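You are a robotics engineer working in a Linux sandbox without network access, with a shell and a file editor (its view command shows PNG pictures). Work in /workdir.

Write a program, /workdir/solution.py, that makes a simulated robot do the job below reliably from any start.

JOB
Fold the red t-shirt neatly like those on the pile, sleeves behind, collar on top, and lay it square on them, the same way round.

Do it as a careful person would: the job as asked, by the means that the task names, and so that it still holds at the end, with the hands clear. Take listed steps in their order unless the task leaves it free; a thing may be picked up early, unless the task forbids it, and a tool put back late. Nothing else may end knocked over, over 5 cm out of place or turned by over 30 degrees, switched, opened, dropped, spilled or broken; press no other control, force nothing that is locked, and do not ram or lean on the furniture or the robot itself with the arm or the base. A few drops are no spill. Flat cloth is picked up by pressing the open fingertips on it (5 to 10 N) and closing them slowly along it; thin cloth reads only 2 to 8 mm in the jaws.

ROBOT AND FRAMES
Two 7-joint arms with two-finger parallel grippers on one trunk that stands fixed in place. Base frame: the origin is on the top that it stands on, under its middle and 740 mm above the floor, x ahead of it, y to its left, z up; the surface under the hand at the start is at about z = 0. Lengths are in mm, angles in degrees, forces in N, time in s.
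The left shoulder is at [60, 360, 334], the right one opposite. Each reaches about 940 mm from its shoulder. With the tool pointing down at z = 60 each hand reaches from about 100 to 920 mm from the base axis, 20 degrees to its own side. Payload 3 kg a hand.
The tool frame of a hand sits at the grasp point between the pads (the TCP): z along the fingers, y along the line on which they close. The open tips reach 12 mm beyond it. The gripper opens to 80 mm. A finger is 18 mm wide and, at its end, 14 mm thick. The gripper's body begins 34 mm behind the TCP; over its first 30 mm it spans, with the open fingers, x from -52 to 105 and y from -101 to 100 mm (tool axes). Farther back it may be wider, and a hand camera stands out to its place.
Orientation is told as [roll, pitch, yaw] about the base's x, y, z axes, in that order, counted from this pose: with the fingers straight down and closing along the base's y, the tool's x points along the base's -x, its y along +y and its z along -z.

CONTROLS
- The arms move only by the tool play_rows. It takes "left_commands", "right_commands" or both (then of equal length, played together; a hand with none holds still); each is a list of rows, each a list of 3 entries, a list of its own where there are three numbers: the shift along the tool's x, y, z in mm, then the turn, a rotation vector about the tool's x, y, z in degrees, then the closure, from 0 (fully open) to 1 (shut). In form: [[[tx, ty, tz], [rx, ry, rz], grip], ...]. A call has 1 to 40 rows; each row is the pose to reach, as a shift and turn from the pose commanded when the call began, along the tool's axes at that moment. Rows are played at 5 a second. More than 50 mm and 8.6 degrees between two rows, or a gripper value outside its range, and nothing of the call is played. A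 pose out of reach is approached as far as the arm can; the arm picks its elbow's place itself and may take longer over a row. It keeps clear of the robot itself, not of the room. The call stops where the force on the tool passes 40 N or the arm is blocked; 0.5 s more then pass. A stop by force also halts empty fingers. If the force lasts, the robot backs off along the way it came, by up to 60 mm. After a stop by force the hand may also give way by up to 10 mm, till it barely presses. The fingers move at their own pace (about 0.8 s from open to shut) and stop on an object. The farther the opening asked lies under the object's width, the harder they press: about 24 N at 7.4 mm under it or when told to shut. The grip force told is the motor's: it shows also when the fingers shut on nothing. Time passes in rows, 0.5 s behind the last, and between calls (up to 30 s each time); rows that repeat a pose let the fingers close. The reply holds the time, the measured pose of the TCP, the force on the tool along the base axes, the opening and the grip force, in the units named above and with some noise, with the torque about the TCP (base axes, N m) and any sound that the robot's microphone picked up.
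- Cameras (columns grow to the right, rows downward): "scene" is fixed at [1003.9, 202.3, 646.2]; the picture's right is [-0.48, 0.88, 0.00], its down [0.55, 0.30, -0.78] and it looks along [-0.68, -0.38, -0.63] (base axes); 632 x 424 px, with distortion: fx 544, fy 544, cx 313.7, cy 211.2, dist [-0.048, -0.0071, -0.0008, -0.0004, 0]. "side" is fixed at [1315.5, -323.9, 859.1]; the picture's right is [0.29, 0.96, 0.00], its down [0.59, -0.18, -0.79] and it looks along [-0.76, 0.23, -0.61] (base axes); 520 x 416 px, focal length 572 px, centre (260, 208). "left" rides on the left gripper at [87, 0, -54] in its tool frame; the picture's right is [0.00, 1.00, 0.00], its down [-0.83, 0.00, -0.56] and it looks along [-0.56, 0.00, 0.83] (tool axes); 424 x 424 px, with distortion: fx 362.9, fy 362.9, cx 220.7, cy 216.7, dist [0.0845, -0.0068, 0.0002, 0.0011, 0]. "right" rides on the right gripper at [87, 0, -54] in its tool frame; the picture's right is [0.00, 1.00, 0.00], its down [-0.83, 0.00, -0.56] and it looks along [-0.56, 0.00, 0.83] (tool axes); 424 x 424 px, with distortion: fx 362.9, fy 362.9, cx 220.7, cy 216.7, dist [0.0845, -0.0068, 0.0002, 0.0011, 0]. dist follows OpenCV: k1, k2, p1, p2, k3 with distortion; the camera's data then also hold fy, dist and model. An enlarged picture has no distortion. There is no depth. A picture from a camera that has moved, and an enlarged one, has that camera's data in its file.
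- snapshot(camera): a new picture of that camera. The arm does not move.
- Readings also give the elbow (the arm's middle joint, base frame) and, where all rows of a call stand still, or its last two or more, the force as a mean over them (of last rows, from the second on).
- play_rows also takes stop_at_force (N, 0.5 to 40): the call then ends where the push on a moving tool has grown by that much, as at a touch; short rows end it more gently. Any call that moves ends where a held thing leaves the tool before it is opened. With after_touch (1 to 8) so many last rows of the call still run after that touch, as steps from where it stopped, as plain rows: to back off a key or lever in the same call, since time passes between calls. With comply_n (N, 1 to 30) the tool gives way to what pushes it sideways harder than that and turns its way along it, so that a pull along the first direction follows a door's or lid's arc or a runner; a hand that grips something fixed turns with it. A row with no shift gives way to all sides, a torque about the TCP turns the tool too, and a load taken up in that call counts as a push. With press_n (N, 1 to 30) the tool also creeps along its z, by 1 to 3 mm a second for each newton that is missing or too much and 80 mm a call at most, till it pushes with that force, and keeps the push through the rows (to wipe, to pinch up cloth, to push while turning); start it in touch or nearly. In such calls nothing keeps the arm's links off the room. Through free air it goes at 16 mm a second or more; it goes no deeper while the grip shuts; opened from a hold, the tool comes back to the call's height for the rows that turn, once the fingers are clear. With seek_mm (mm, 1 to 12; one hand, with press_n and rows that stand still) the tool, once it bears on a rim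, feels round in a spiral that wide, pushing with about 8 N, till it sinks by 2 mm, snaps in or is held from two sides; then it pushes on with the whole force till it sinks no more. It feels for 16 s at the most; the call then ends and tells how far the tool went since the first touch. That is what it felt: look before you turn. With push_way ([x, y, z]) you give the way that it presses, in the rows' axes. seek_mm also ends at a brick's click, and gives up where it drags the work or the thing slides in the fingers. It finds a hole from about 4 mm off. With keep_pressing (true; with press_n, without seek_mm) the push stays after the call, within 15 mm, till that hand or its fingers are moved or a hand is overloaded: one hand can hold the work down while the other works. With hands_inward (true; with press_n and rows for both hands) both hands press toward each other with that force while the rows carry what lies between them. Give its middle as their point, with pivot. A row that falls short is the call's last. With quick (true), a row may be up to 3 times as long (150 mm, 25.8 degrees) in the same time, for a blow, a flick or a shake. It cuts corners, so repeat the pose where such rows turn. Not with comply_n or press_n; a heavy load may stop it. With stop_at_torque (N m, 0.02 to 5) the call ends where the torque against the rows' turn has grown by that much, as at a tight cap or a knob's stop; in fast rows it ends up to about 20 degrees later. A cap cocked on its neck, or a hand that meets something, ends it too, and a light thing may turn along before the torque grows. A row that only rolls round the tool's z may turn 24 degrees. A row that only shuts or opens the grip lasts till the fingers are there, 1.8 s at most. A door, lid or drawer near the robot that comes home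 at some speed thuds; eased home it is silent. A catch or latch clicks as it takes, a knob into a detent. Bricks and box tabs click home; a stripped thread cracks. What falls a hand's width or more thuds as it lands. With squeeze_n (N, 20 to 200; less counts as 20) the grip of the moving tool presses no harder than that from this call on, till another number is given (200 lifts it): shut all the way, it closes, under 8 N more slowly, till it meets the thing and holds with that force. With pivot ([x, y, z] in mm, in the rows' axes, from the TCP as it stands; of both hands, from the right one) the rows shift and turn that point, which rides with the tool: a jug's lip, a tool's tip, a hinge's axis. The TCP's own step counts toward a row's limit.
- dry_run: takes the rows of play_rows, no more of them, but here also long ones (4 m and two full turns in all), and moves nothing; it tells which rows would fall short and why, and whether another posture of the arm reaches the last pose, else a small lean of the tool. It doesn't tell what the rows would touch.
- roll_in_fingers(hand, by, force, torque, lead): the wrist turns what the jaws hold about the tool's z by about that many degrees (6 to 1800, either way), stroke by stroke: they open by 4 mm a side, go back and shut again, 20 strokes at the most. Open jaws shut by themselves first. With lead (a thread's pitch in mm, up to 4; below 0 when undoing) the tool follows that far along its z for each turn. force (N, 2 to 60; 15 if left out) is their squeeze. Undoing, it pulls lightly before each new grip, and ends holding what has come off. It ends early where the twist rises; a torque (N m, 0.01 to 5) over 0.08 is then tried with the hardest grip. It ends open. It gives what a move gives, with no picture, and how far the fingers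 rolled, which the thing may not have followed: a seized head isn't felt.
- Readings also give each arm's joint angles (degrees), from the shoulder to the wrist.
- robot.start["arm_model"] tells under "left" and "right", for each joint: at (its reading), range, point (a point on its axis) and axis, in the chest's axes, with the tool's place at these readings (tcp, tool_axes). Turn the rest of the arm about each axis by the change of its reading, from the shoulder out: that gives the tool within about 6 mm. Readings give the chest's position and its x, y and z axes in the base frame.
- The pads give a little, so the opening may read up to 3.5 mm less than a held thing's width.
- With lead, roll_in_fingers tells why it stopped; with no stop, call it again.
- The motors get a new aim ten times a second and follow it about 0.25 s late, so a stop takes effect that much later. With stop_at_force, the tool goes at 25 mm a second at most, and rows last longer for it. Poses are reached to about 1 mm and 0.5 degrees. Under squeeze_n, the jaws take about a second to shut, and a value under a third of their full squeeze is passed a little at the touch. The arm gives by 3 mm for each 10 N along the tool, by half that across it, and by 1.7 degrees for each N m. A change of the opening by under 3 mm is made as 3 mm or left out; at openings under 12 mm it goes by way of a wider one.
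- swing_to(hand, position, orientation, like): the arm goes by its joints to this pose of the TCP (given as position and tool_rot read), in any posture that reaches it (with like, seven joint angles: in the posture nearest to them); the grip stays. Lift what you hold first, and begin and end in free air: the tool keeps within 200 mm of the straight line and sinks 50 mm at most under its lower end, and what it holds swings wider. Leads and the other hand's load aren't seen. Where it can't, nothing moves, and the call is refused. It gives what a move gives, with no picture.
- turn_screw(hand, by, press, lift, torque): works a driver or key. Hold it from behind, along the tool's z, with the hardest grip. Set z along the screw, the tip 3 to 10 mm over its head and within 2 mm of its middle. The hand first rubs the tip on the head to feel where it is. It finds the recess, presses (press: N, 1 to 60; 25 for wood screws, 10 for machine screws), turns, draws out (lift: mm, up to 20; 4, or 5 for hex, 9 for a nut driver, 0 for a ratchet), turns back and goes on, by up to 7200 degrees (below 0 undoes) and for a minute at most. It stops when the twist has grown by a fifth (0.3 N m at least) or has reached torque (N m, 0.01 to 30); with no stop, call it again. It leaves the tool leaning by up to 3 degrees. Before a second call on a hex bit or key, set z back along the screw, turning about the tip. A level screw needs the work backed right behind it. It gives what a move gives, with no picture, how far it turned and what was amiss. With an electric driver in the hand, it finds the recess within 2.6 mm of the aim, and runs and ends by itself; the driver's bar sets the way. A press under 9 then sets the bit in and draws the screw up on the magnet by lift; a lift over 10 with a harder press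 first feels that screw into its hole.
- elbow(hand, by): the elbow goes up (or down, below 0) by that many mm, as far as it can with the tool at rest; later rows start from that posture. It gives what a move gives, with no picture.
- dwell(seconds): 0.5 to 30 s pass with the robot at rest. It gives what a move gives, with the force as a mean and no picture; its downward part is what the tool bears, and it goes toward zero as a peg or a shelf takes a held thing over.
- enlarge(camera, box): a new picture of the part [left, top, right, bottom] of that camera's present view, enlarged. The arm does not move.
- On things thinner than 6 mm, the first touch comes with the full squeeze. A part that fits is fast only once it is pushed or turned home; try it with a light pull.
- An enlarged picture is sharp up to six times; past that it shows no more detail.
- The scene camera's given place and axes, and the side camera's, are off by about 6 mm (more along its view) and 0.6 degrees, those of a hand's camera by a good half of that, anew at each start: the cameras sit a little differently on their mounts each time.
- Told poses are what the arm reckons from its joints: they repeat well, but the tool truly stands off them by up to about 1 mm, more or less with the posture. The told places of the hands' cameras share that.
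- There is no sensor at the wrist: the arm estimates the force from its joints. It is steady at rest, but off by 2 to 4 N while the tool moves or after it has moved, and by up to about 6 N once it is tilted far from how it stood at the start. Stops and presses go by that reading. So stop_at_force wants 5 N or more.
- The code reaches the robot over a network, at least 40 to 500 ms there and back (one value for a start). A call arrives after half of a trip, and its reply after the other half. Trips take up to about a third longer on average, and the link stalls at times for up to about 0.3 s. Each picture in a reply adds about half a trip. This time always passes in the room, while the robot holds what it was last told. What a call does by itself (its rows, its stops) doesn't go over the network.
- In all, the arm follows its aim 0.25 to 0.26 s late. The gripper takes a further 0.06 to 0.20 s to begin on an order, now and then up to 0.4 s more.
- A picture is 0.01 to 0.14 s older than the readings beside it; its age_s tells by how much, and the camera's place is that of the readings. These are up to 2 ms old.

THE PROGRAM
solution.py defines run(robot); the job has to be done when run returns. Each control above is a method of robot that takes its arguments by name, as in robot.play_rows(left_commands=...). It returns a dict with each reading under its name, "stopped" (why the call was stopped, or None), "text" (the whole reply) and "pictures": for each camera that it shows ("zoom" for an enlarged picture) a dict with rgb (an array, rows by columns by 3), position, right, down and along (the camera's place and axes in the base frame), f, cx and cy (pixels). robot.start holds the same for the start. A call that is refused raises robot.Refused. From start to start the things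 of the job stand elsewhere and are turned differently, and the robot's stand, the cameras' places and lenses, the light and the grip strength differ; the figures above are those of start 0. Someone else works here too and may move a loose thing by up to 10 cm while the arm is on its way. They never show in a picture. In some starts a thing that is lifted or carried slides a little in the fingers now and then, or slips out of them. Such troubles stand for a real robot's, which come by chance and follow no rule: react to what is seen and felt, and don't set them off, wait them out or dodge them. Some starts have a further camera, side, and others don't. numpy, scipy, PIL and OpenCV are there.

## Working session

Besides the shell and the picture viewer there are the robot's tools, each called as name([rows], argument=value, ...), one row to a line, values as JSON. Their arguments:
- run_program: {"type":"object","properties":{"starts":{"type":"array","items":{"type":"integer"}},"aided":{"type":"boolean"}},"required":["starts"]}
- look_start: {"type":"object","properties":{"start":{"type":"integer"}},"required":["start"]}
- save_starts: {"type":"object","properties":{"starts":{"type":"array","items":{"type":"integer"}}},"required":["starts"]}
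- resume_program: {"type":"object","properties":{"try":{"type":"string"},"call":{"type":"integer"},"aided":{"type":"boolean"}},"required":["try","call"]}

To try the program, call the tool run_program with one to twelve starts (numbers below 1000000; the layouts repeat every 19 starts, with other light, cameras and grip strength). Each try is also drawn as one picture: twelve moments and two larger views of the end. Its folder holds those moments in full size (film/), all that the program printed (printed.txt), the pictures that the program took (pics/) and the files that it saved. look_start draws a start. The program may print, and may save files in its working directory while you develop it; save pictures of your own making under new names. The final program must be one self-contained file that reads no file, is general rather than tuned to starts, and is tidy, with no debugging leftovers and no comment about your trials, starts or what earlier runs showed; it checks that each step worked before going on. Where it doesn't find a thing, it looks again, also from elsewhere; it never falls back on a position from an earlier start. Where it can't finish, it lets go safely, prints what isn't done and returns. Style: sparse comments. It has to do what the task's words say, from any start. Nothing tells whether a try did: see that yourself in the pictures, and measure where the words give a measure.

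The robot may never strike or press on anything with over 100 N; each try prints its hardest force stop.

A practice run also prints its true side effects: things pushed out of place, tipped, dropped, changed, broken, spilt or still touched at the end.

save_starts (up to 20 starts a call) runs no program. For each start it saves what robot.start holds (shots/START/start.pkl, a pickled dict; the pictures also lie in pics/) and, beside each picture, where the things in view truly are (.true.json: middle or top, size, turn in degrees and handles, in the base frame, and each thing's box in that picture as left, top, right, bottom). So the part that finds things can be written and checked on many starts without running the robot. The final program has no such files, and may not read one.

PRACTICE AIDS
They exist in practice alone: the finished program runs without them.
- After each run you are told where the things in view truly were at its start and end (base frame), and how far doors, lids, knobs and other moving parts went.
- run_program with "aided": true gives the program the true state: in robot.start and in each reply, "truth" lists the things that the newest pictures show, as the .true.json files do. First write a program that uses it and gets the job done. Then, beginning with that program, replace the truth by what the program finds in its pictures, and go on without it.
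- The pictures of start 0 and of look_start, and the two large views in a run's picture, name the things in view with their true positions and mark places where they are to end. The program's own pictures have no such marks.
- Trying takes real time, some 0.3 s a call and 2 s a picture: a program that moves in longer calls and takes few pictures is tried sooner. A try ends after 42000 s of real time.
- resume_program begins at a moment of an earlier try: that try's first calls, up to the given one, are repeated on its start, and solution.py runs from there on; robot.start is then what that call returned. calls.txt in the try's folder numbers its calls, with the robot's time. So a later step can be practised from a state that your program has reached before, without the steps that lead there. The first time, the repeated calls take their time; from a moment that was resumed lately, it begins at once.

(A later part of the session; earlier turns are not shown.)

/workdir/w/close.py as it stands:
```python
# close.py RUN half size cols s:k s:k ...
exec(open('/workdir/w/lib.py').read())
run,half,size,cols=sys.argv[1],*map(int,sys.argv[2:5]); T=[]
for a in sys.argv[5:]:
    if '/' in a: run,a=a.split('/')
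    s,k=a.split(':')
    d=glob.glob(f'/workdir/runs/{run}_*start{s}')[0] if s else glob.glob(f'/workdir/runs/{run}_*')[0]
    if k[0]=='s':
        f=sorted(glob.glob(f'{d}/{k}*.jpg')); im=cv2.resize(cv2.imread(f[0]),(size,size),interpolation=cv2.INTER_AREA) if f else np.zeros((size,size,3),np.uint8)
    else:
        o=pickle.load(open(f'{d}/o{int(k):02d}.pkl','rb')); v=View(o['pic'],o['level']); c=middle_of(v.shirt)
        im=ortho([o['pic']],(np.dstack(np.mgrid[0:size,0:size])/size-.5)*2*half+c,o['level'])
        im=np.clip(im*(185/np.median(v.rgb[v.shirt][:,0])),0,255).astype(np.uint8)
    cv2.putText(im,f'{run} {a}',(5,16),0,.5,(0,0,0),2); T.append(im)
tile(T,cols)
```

View /workdir/w/a.jpg

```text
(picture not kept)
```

```bash
cd /workdir; python w/close.py 026 250 350 5 109:13 109:15 109:16 109:18 109:21 113:20 113:22 113:23 113:25 113:28 106:13 106:14 106:15 106:16 106:17 107:15 107:18 107:19 107:21 107:24 99:11 99:13 99:14 99:16 99:19; for s in 109 113 106 107 99; do grep '   side\|   strip' runs/026_start$s/log.txt | cut -c1-150; done
```

```text
   side 1 [220, 20] 346 [[-154, 158], [-161, 157], [-205, 161], [-243, 246], [-159, 174]]
   side -1 [215, 21] 345 [[-153, 78], [-160, 89], [-204, 92], [-247, 92], [-164, 92]]
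   strip [425, -55] -17 [190, 437] 0.906 [[-94, 88], [-93, 93], [-90, 93], [-87, 94], [-82, 93]]
   side 1 [164, 83] 317 [[-152, 169], [-156, 158], [-163, 202], [-203, 246], [-169, 165]]
   side 1 [154, 76] 320 [[-98, 112], [-155, 139], [-156, 203], [-194, 209], [-194, 158]]
   side 1 [227, 85] 316 [[-157, 160], [-159, 160], [-164, 193], [-182, 199], [-177, 160]]
   side -1 [225, 86] 316 [[-156, 82], [-158, 87], [-163, 88], [-179, 88], [-174, 83]]
   strip [394, -57] -44 [208, 440] 0.886 [[-95, 95], [-89, 99], [-84, 103], [-100, 103], [-78, 101]]
   side 1 [232, 190] 321 [[-158, 154], [-159, 159], [-156, 155], [-185, 179], [-163, 166]]
   side -1 [231, 189] 321 [[-159, 82], [-159, 88], [-155, 91], [-183, 89], [-161, 87]]
   strip [401, 48] -40 [186, 434] 0.922 [[-82, 86], [-89, 90], [-86, 92], [-89, 88], [-91, 86]]
   strip [402, 8] -38 [197, 428] 0.866 [[-79, 84], [-87, 93], [-81, 97], [-91, 89], [-97, 84]]
    strip = self.fold_sides(*Spreader(self.eyes, self.hands).spread_out())
   side 1 [193, 45] 340 [[-161, 161], [-158, 161], [-157, 185], [-200, 191], [-175, 162]]
   side -1 [194, 46] 340 [[-159, 81], [-157, 86], [-157, 86], [-199, 86], [-174, 84]]
   strip [400, -29] -19 [197, 431] 0.911 [[-81, 87], [-94, 90], [-98, 93], [-95, 96], [-92, 97]]
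   side 1 [254, -21] 11 [[-158, 158], [-158, 159], [-171, 159], [-202, 188], [-166, 164]]
   side -1 [253, -26] 12 [[-159, 81], [-159, 84], [-158, 84], [-200, 82], [-166, 82]]
   strip [469, 21] 11 [185, 431] 0.918 [[-76, 86], [-89, 88], [-91, 87], [-90, 89], [-87, 91]]
```

View /workdir/w/a.jpg

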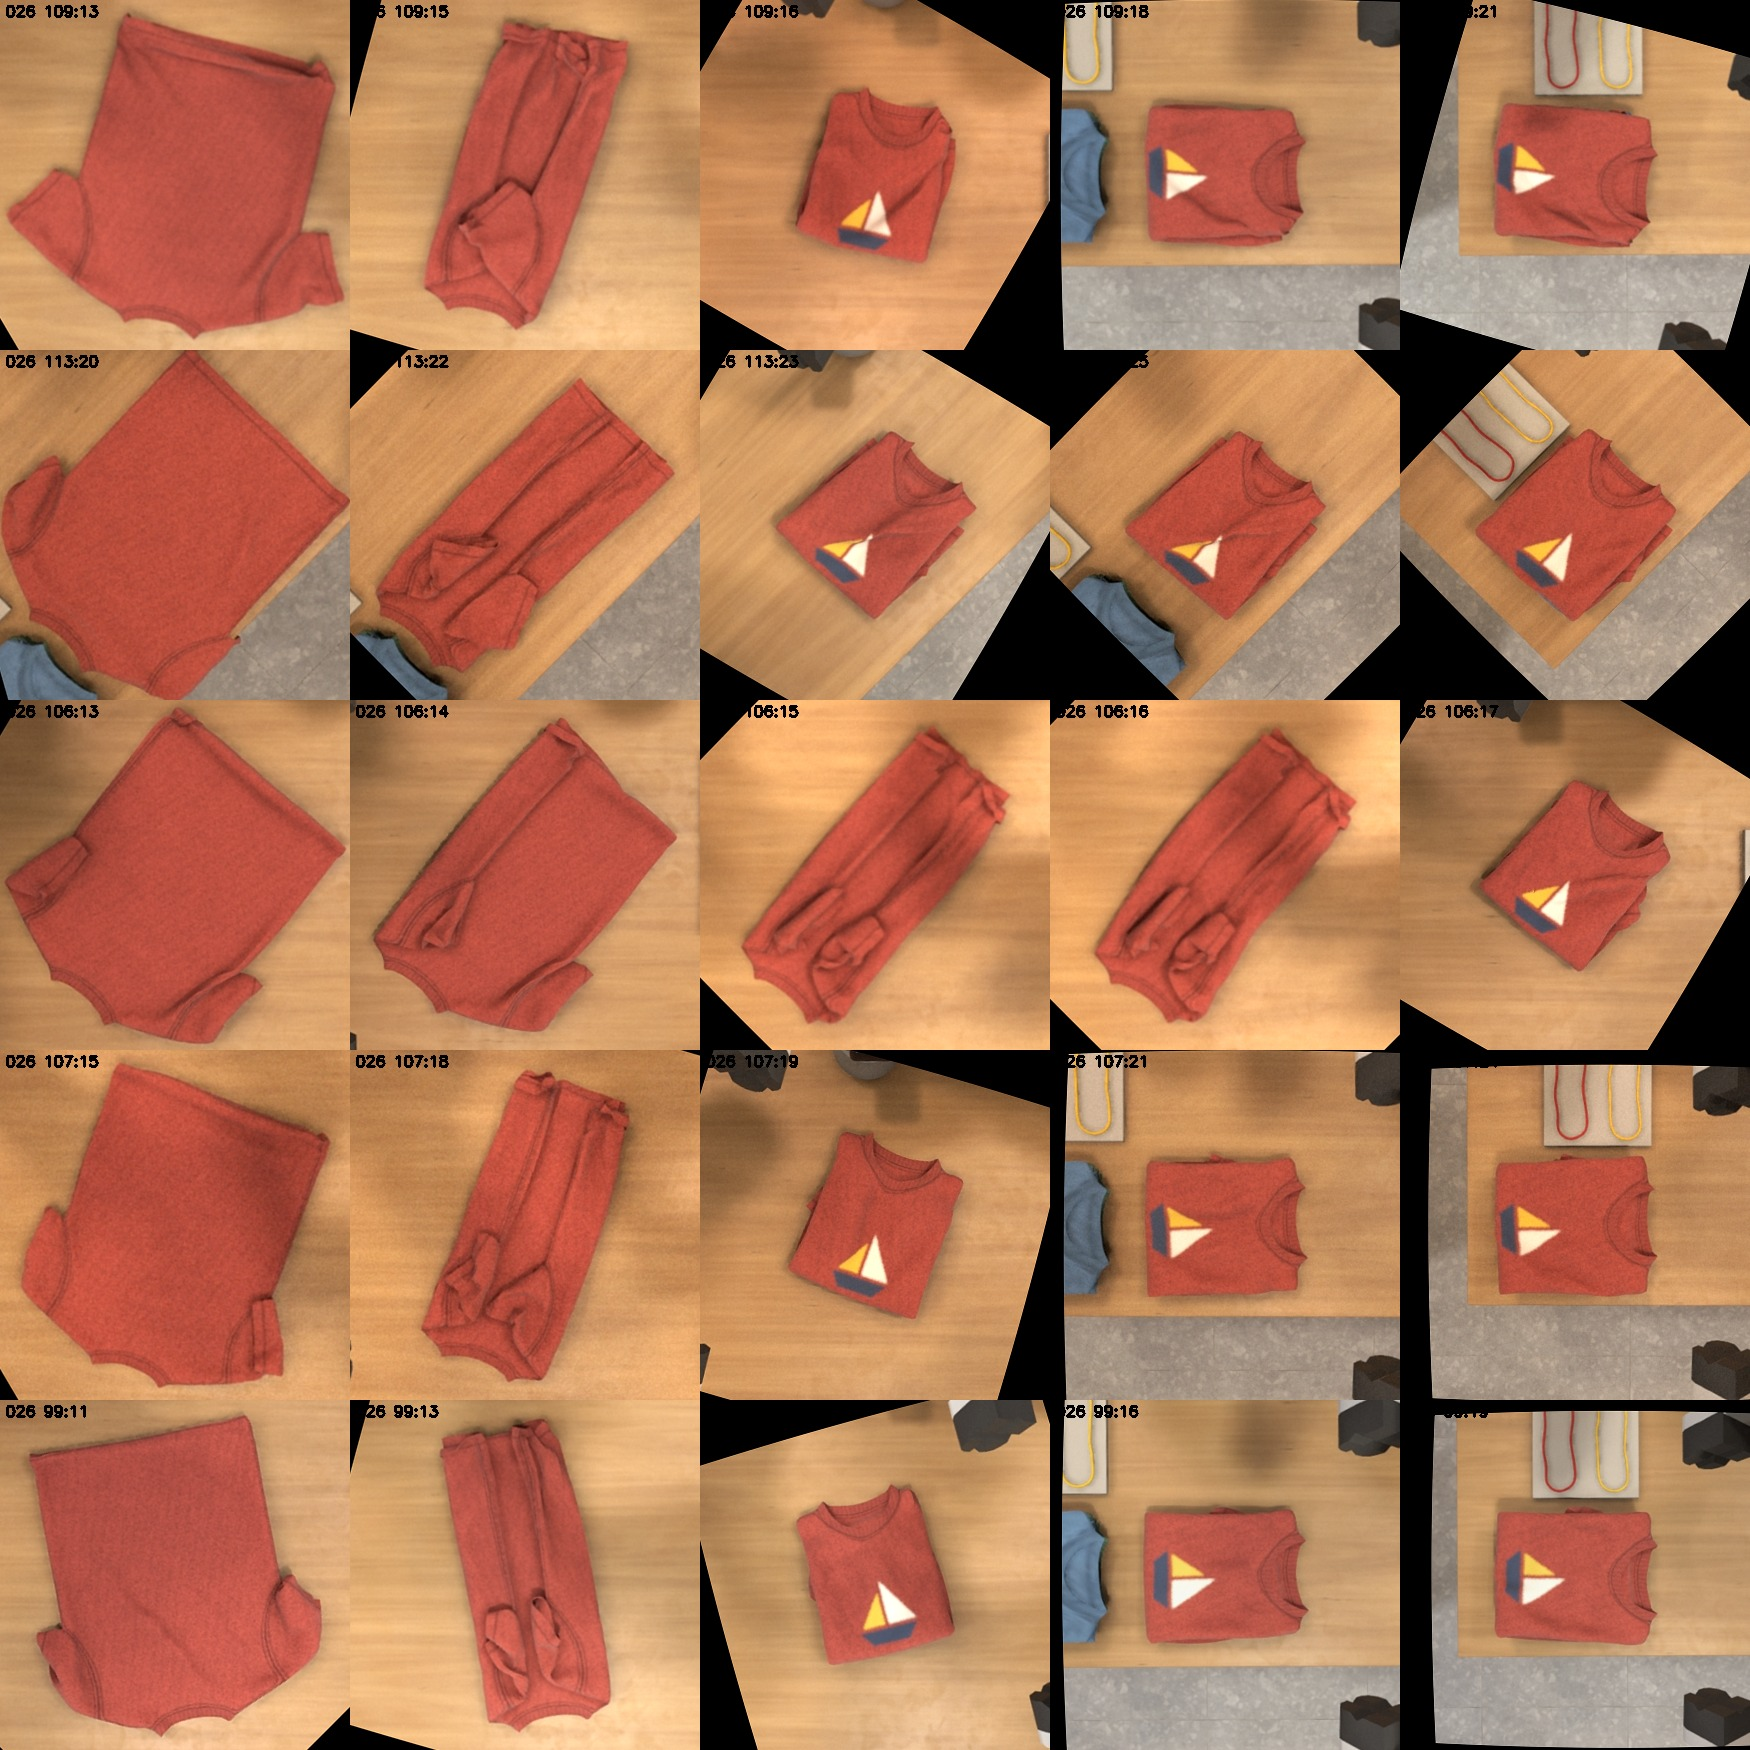

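```bash
cd /workdir; wc -l src/*.py; cat src/p1_motion.py
```

```text
  125 src/dbg.py
    1 src/exp.py
  265 src/p1_motion.py
  145 src/p2_vision.py
  200 src/p3_shirt.py
  150 src/p4_plan.py
  194 src/p5_skills.py
  152 src/p6_spread.py
  165 src/p7_job.py
 1397 total
"""Spreads the red t-shirt, folds it like those on the pile and lays it on them."""
import contextlib
import functools
import itertools
import re

import cv2
import numpy as np
from scipy import ndimage
from scipy.spatial import cKDTree
from scipy.spatial.transform import Rotation

# A pose is (x, y, z, yaw, pitch, roll, opening) in mm and degrees.
X, Y, Z, YAW, PITCH, ROLL, GAP = range(7)
HANDS = ("left", "right")
SIDE = {"left": 1, "right": -1}
OTHER = {"left": "right", "right": "left"}
SHOULDER = {h: np.array([60.0, 360.0 * SIDE[h], 334.0]) for h in HANDS}
PARK = {h: np.array([430.0, 500.0 * SIDE[h], 260.0, -25.0 * SIDE[h], 0, 0, 80]) for h in HANDS}
PARK_JOINTS = [-21, -22, 0, 152, 0, 49, -46]
UPPER_ARM, FOREARM, WRIST_OFFSET, TOOL_LENGTH = 326.6, 392.8, 88.0, 207.0
BALL_RADII = np.array([85, 80, 80, 85, 58, 58, 54, 38, 38, 30])
CAMERA = np.array([87.0, 0.0, -54.0])
HOVER = 100.0
EMPTY_GAP = 0.8


class Failed(Exception):
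    """The job cannot go on."""


class Untidy(Failed):
    """The shirt has to be spread out and folded anew."""


def length(v):
    return np.sqrt(np.einsum("...i,...i", v, v))


def unit(v):
    return v / (length(v)[..., None] + 1e-9)


def heading(v):
    v = np.asarray(v)
    return np.degrees(np.arctan2(v[..., 1], v[..., 0]))


def way(angle):
    return np.stack([np.cos(np.radians(angle)), np.sin(np.radians(angle))], -1)


def wrap(angle, period=360.0):
    return (angle + period / 2) % period - period / 2


def axes(poses):
    angles = np.moveaxis(np.radians(poses[..., YAW:GAP]), -1, 0)
    (cy, cp, cr), (sy, sp, sr) = np.cos(angles), np.sin(angles)
    x = np.stack([-cy * cp, -sy * cp, sp], -1)
    y = np.stack([cy * sp * sr - sy * cr, sy * sp * sr + cy * cr, cp * sr], -1)
    return np.stack([x, y, np.cross(x, y)], -1)


def easy_yaw(hand, poses):
    """The yaw at which the last joint is in the middle of its range."""
    return heading(poses[..., :2] - SHOULDER[hand][:2]) - 45 * SIDE[hand]


def arm_model(hand, poses):
    """Centres of balls that cover the arm, and the arm's margins (mm) to its limits and to the robot's stand."""
    shoulder, tcp = SHOULDER[hand], poses[..., :3]
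    tx, ty, tz = np.moveaxis(axes(poses), -1, 0)
    top = tcp - TOOL_LENGTH * tz
    elbow = shoulder + [0, 0, 300]
    for _ in range(2):
        back = elbow - top
        wrist = top + WRIST_OFFSET * unit(back - (back * tz).sum(-1, keepdims=True) * tz)
        reach = length(wrist - shoulder)[..., None]
        out = (wrist - shoulder) / reach
        along = np.clip((UPPER_ARM ** 2 - FOREARM ** 2 + reach ** 2) / (2 * reach), -UPPER_ARM, UPPER_ARM)
        elbow = shoulder + along * out + np.sqrt(UPPER_ARM ** 2 - along ** 2) * unit([0, 0, 1] - out[..., 2:] * out)
    palm = tcp - 65 * tz
    balls = np.stack([elbow, (2 * elbow + wrist) / 3, (elbow + 2 * wrist) / 3, wrist, top, tcp - 135 * tz,
                      palm, palm + 68 * ty, palm - 68 * ty, palm + 90 * tx], -2)
    posts = [(length(balls[..., 3:, :2] - at) - BALL_RADII[3:]).min(-1) - radius
             for at, radius in (([0, 0], 40), (shoulder[:2], 95), (SHOULDER[OTHER[hand]][:2], 110))]
    aside, above = length((wrist - shoulder)[..., :2]), np.maximum((wrist - shoulder)[..., Z], 0)
    twist = abs(poses[..., YAW] - easy_yaw(hand, poses))
    bend = 0.4 * (length(np.cross(elbow - top, tz)) - 150)
    touch = length((tcp - shoulder)[..., :2]) + 3 * tcp[..., Z] - 297
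    return balls, np.stack([np.hypot(aside, above) - 220, aside - 140, 705 - reach[..., 0], 3 * (158 - twist), touch, bend, *posts], -1)


def margins(poses):
    balls, limits = zip(*(arm_model(h, poses.get(h, PARK[h])) for h in HANDS))
    gaps = length(balls[0][..., :, None, :] - balls[1][..., None, :, :]) - BALL_RADII - BALL_RADII[:, None]
    return np.concatenate([limit for h, limit in zip(HANDS, limits) if h in poses] + [gaps.min((-1, -2))[..., None] - 12], -1)


def room(poses):
    """Margin (mm) of simultaneous hand poses to the arms' limits and to each other; a hand with no pose is parked."""
    return margins(poses).min(-1)


def sweep(hand, start, end, steps=12):
    """Poses from start to end that swing round the shoulder, never closer to it than the ends."""
    share = np.linspace(0, 1, steps + 1)[1:]
    start, end = np.broadcast_arrays(start, end)
    poses = start[..., None, :] + share[:, None] * (end - start)[..., None, :]
    a, b = (p[..., None, :2] - SHOULDER[hand][:2] for p in (start, end))
    radius = length(a) + share * (length(b) - length(a))
    poses[..., :2] = SHOULDER[hand][:2] + radius[..., None] * way(heading(a) + share * (heading(b) - heading(a)))
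    return poses


def changed(pose, **values):
    pose = np.array(pose, float)
    for name, value in values.items():
        pose[..., ("x", "y", "z", "yaw", "pitch", "roll", "gap").index(name)] = value
    return pose


def leeway(poses):
    """Least and most change of yaw, pitch and roll that a hand holding cloth can afford; more high in the air."""
    air = np.clip((poses[..., Z:YAW] - 130) / 150, 0, 1)
    roll = np.clip(poses[..., Z:YAW] - 21, 0, 12) * [0, 0, 1]
    return [-12, -14, 0] - air * [12, 18, 20] - roll, [12, 22, 0] + air * [12, 10, 20] + roll


def leaned(hand, poses):
    """Tips the tool where that eases a pose too near to the shoulder or too far from it."""
    out = poses[..., :2] - SHOULDER[hand][:2]
    reach = np.hypot(length(out) - WRIST_OFFSET, poses[..., Z] + TOOL_LENGTH - SHOULDER[hand][Z])
    wanted = np.maximum(345 - length(out), 0) * (poses[..., Z] < 300) - np.maximum(reach - 675, 0)
    low, high = (limit[..., 1:] for limit in leeway(poses))
    effect = way(poses[..., YAW] - heading(out))
    use = effect * high / high[..., :1]
    lean = np.degrees(wanted[..., None] * use / ((use * effect).sum(-1, keepdims=True) + 0.15) / TOOL_LENGTH)
    pitch, roll = np.moveaxis(np.clip(poses[..., PITCH:GAP] + lean, low, high), -1, 0)
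    return changed(poses, pitch=pitch, roll=roll)


def eased(poses):
    """Tips and turns the tools, step by step, wherever that gives cramped arms more room."""
    def strain(trial):
        turned = sum(((trial[h] - first[h]) ** 2).sum(-1) for h in trial)
        return (np.maximum(20 - margins(trial), 0) ** 2).sum(-1) + 0.3 * turned

    cramped = room(poses) < 15
    first = {h: p[cramped] for h, p in poses.items()}
    best, least = dict(first), strain(first)
    for step, hand, axis in itertools.product((12, -12, 10, -10, 6, -6, 3, -3) * bool(cramped.any()), poses, np.eye(3)):
        low, high = leeway(first[hand]) + first[hand][:, YAW:GAP] * [1, 0, 0]
        trial = best[hand].copy()
        trial[:, YAW:GAP] = np.clip(trial[:, YAW:GAP] + step * axis, low, high)
        cost = strain({**best, hand: trial})
        best[hand], least = np.where((cost < least)[:, None], trial, best[hand]), np.minimum(cost, least)
    poses = {h: p.copy() for h, p in poses.items()}
    for h in poses:
        poses[h][cramped] = best[h]
    return poses


class Arms:
    def __init__(self, robot):
        self.robot, self.reading = robot, robot.start
        self.pose = {h: self.measured(h) for h in HANDS}
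        self.released, self.last_row = [], 0

    def measured(self, hand):
        r = self.reading
        pose = np.array([*r[hand + "_position"], *r[hand + "_tool_rot"][::-1], r[hand + "_grip_width"]], float)
        return changed(pose, yaw=easy_yaw(hand, pose) + wrap(pose[YAW] - easy_yaw(hand, pose)))

    def holds(self, hand):
        return self.reading[hand + "_grip_width"] > EMPTY_GAP

    def play(self, rows, **options):
        """Plays one pose a row; tells whether all of them were reached."""
        count = len(next(iter(rows.values())))
        for part in np.array_split(np.arange(count), -(-count // 40)):
            commands = {}
            for h in rows:
                poses, frame = np.asarray(rows[h])[part], axes(self.pose[h])
                shifts = (poses[:, :3] - self.pose[h][:3]) @ frame
                turns = Rotation.from_matrix(frame.T @ axes(poses)).as_rotvec(degrees=True)
                grips = np.clip(1 - poses[:, GAP] / 80, 0, 1)
                commands[h + "_commands"] = [list(row) for row in zip(shifts.tolist(), turns.tolist(), grips.tolist())]
            self.reading = self.robot.play_rows(**commands, **options)
            reached = not self.reading["stopped"]
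            for h in rows:
                aim, now = np.array(rows[h][part[-1]], float), self.measured(h)
                off = wrap(now[YAW:GAP] - aim[YAW:GAP])
                if self.reading["stopped"] or abs(off).max() > 1.5:
                    aim[YAW:GAP] += off
                if "press_n" not in options and (length(now[:3] - aim[:3]) > 12 or abs(off).max() > 6):
                    reached = False
                aim[:3] = now[:3]
                self.pose[h] = aim
            if not reached:
                self.last_row = part[0] + max(map(int, re.findall(r"row (\d+)", self.reading["text"])), default=len(part)) - 1
                return False
        return True

    def timed(self, paths, speed):
        """Rows along the paths, easing in and out, at about that speed (mm/s) at most."""
        paths = {h: np.vstack([self.pose[h], p]) for h, p in paths.items()}
        steps = np.array([np.diff(p, axis=0) for p in paths.values()])
        turning = abs(steps[..., YAW]) + length(steps[..., PITCH:GAP])
        cost = np.maximum(length(steps[..., :3]) / (speed / 5), turning / 8.2).max(0) + 1e-6
        at = np.r_[0, np.cumsum(cost)]
        pace = np.r_[0.5, np.ones(max(0, int(np.ceil(at[-1] - 1.4)))), 0.65, 0.25]
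        times = np.cumsum(pace) / pace.sum() * at[-1]
        return {h: np.stack([np.interp(times, at, column) for column in p.T], 1) for h, p in paths.items()}

    def follow(self, paths, speed=235):
        """Goes along the paths; where the arms get in each other's way, goes on in smaller steps."""
        for share in (1, 0.5, 0.25):
            rows = self.timed(paths, speed * share)
            if self.play(rows):
                return True
            if self.reading["stopped"]:
                break
            paths = {h: r[min(self.last_row, len(r) - 1):] for h, r in rows.items()}
            self.lift_elbows()
        return False

    def lift_elbows(self):
        for h in HANDS:
            if length(arm_model(h, self.pose[h])[0][0] - self.reading[h + "_elbow"]) > 70:
                with contextlib.suppress(self.robot.Refused):
                    self.reading = self.robot.elbow(hand=h, by=150)

    def rise(self):
        low = {h: [changed(p, z=HOVER)] for h, p in self.pose.items() if p[Z] < HOVER - 12}
        if low:
            self.follow(low)
        self.lift_elbows()

    def route(self, goals):
        """Paths to the goals, in the order that keeps the arms farthest apart."""
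        routes = [[goals], [PARK, goals]]
        for h in HANDS:
            routes += [[{**goals, h: self.pose[h]}, goals], [{**goals, h: PARK[h]}, goals],
                       [{**self.pose, h: PARK[h]}, {**goals, h: PARK[h]}, goals]]
        options = []
        for route in routes:
            paths = {h: np.vstack([sweep(h, a[h], b[h]) for a, b in zip([self.pose] + route, route)]) for h in HANDS}
            options.append((min(room(paths).min(), 25) - 5 * len(route), paths))
        return max(options, key=lambda option: option[0])[1]

    def travel(self, goals):
        """Takes the empty hands to the goals and parks a hand that has none."""
        goals = {**PARK, **goals}
        self.rise()
        if self.follow(self.route(goals)):
            return True
        self.rise()
        for h in sorted(HANDS, key=lambda h: length(self.pose[h][:2] - PARK[h][:2])):
            with contextlib.suppress(self.robot.Refused):
                self.reading = self.robot.swing_to(hand=h, position=PARK[h][:3].tolist(), orientation=[0, 0, PARK[h][YAW]],
                                                   like=PARK_JOINTS)
                self.pose[h] = self.measured(h)
        return self.follow(self.route(goals))
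```

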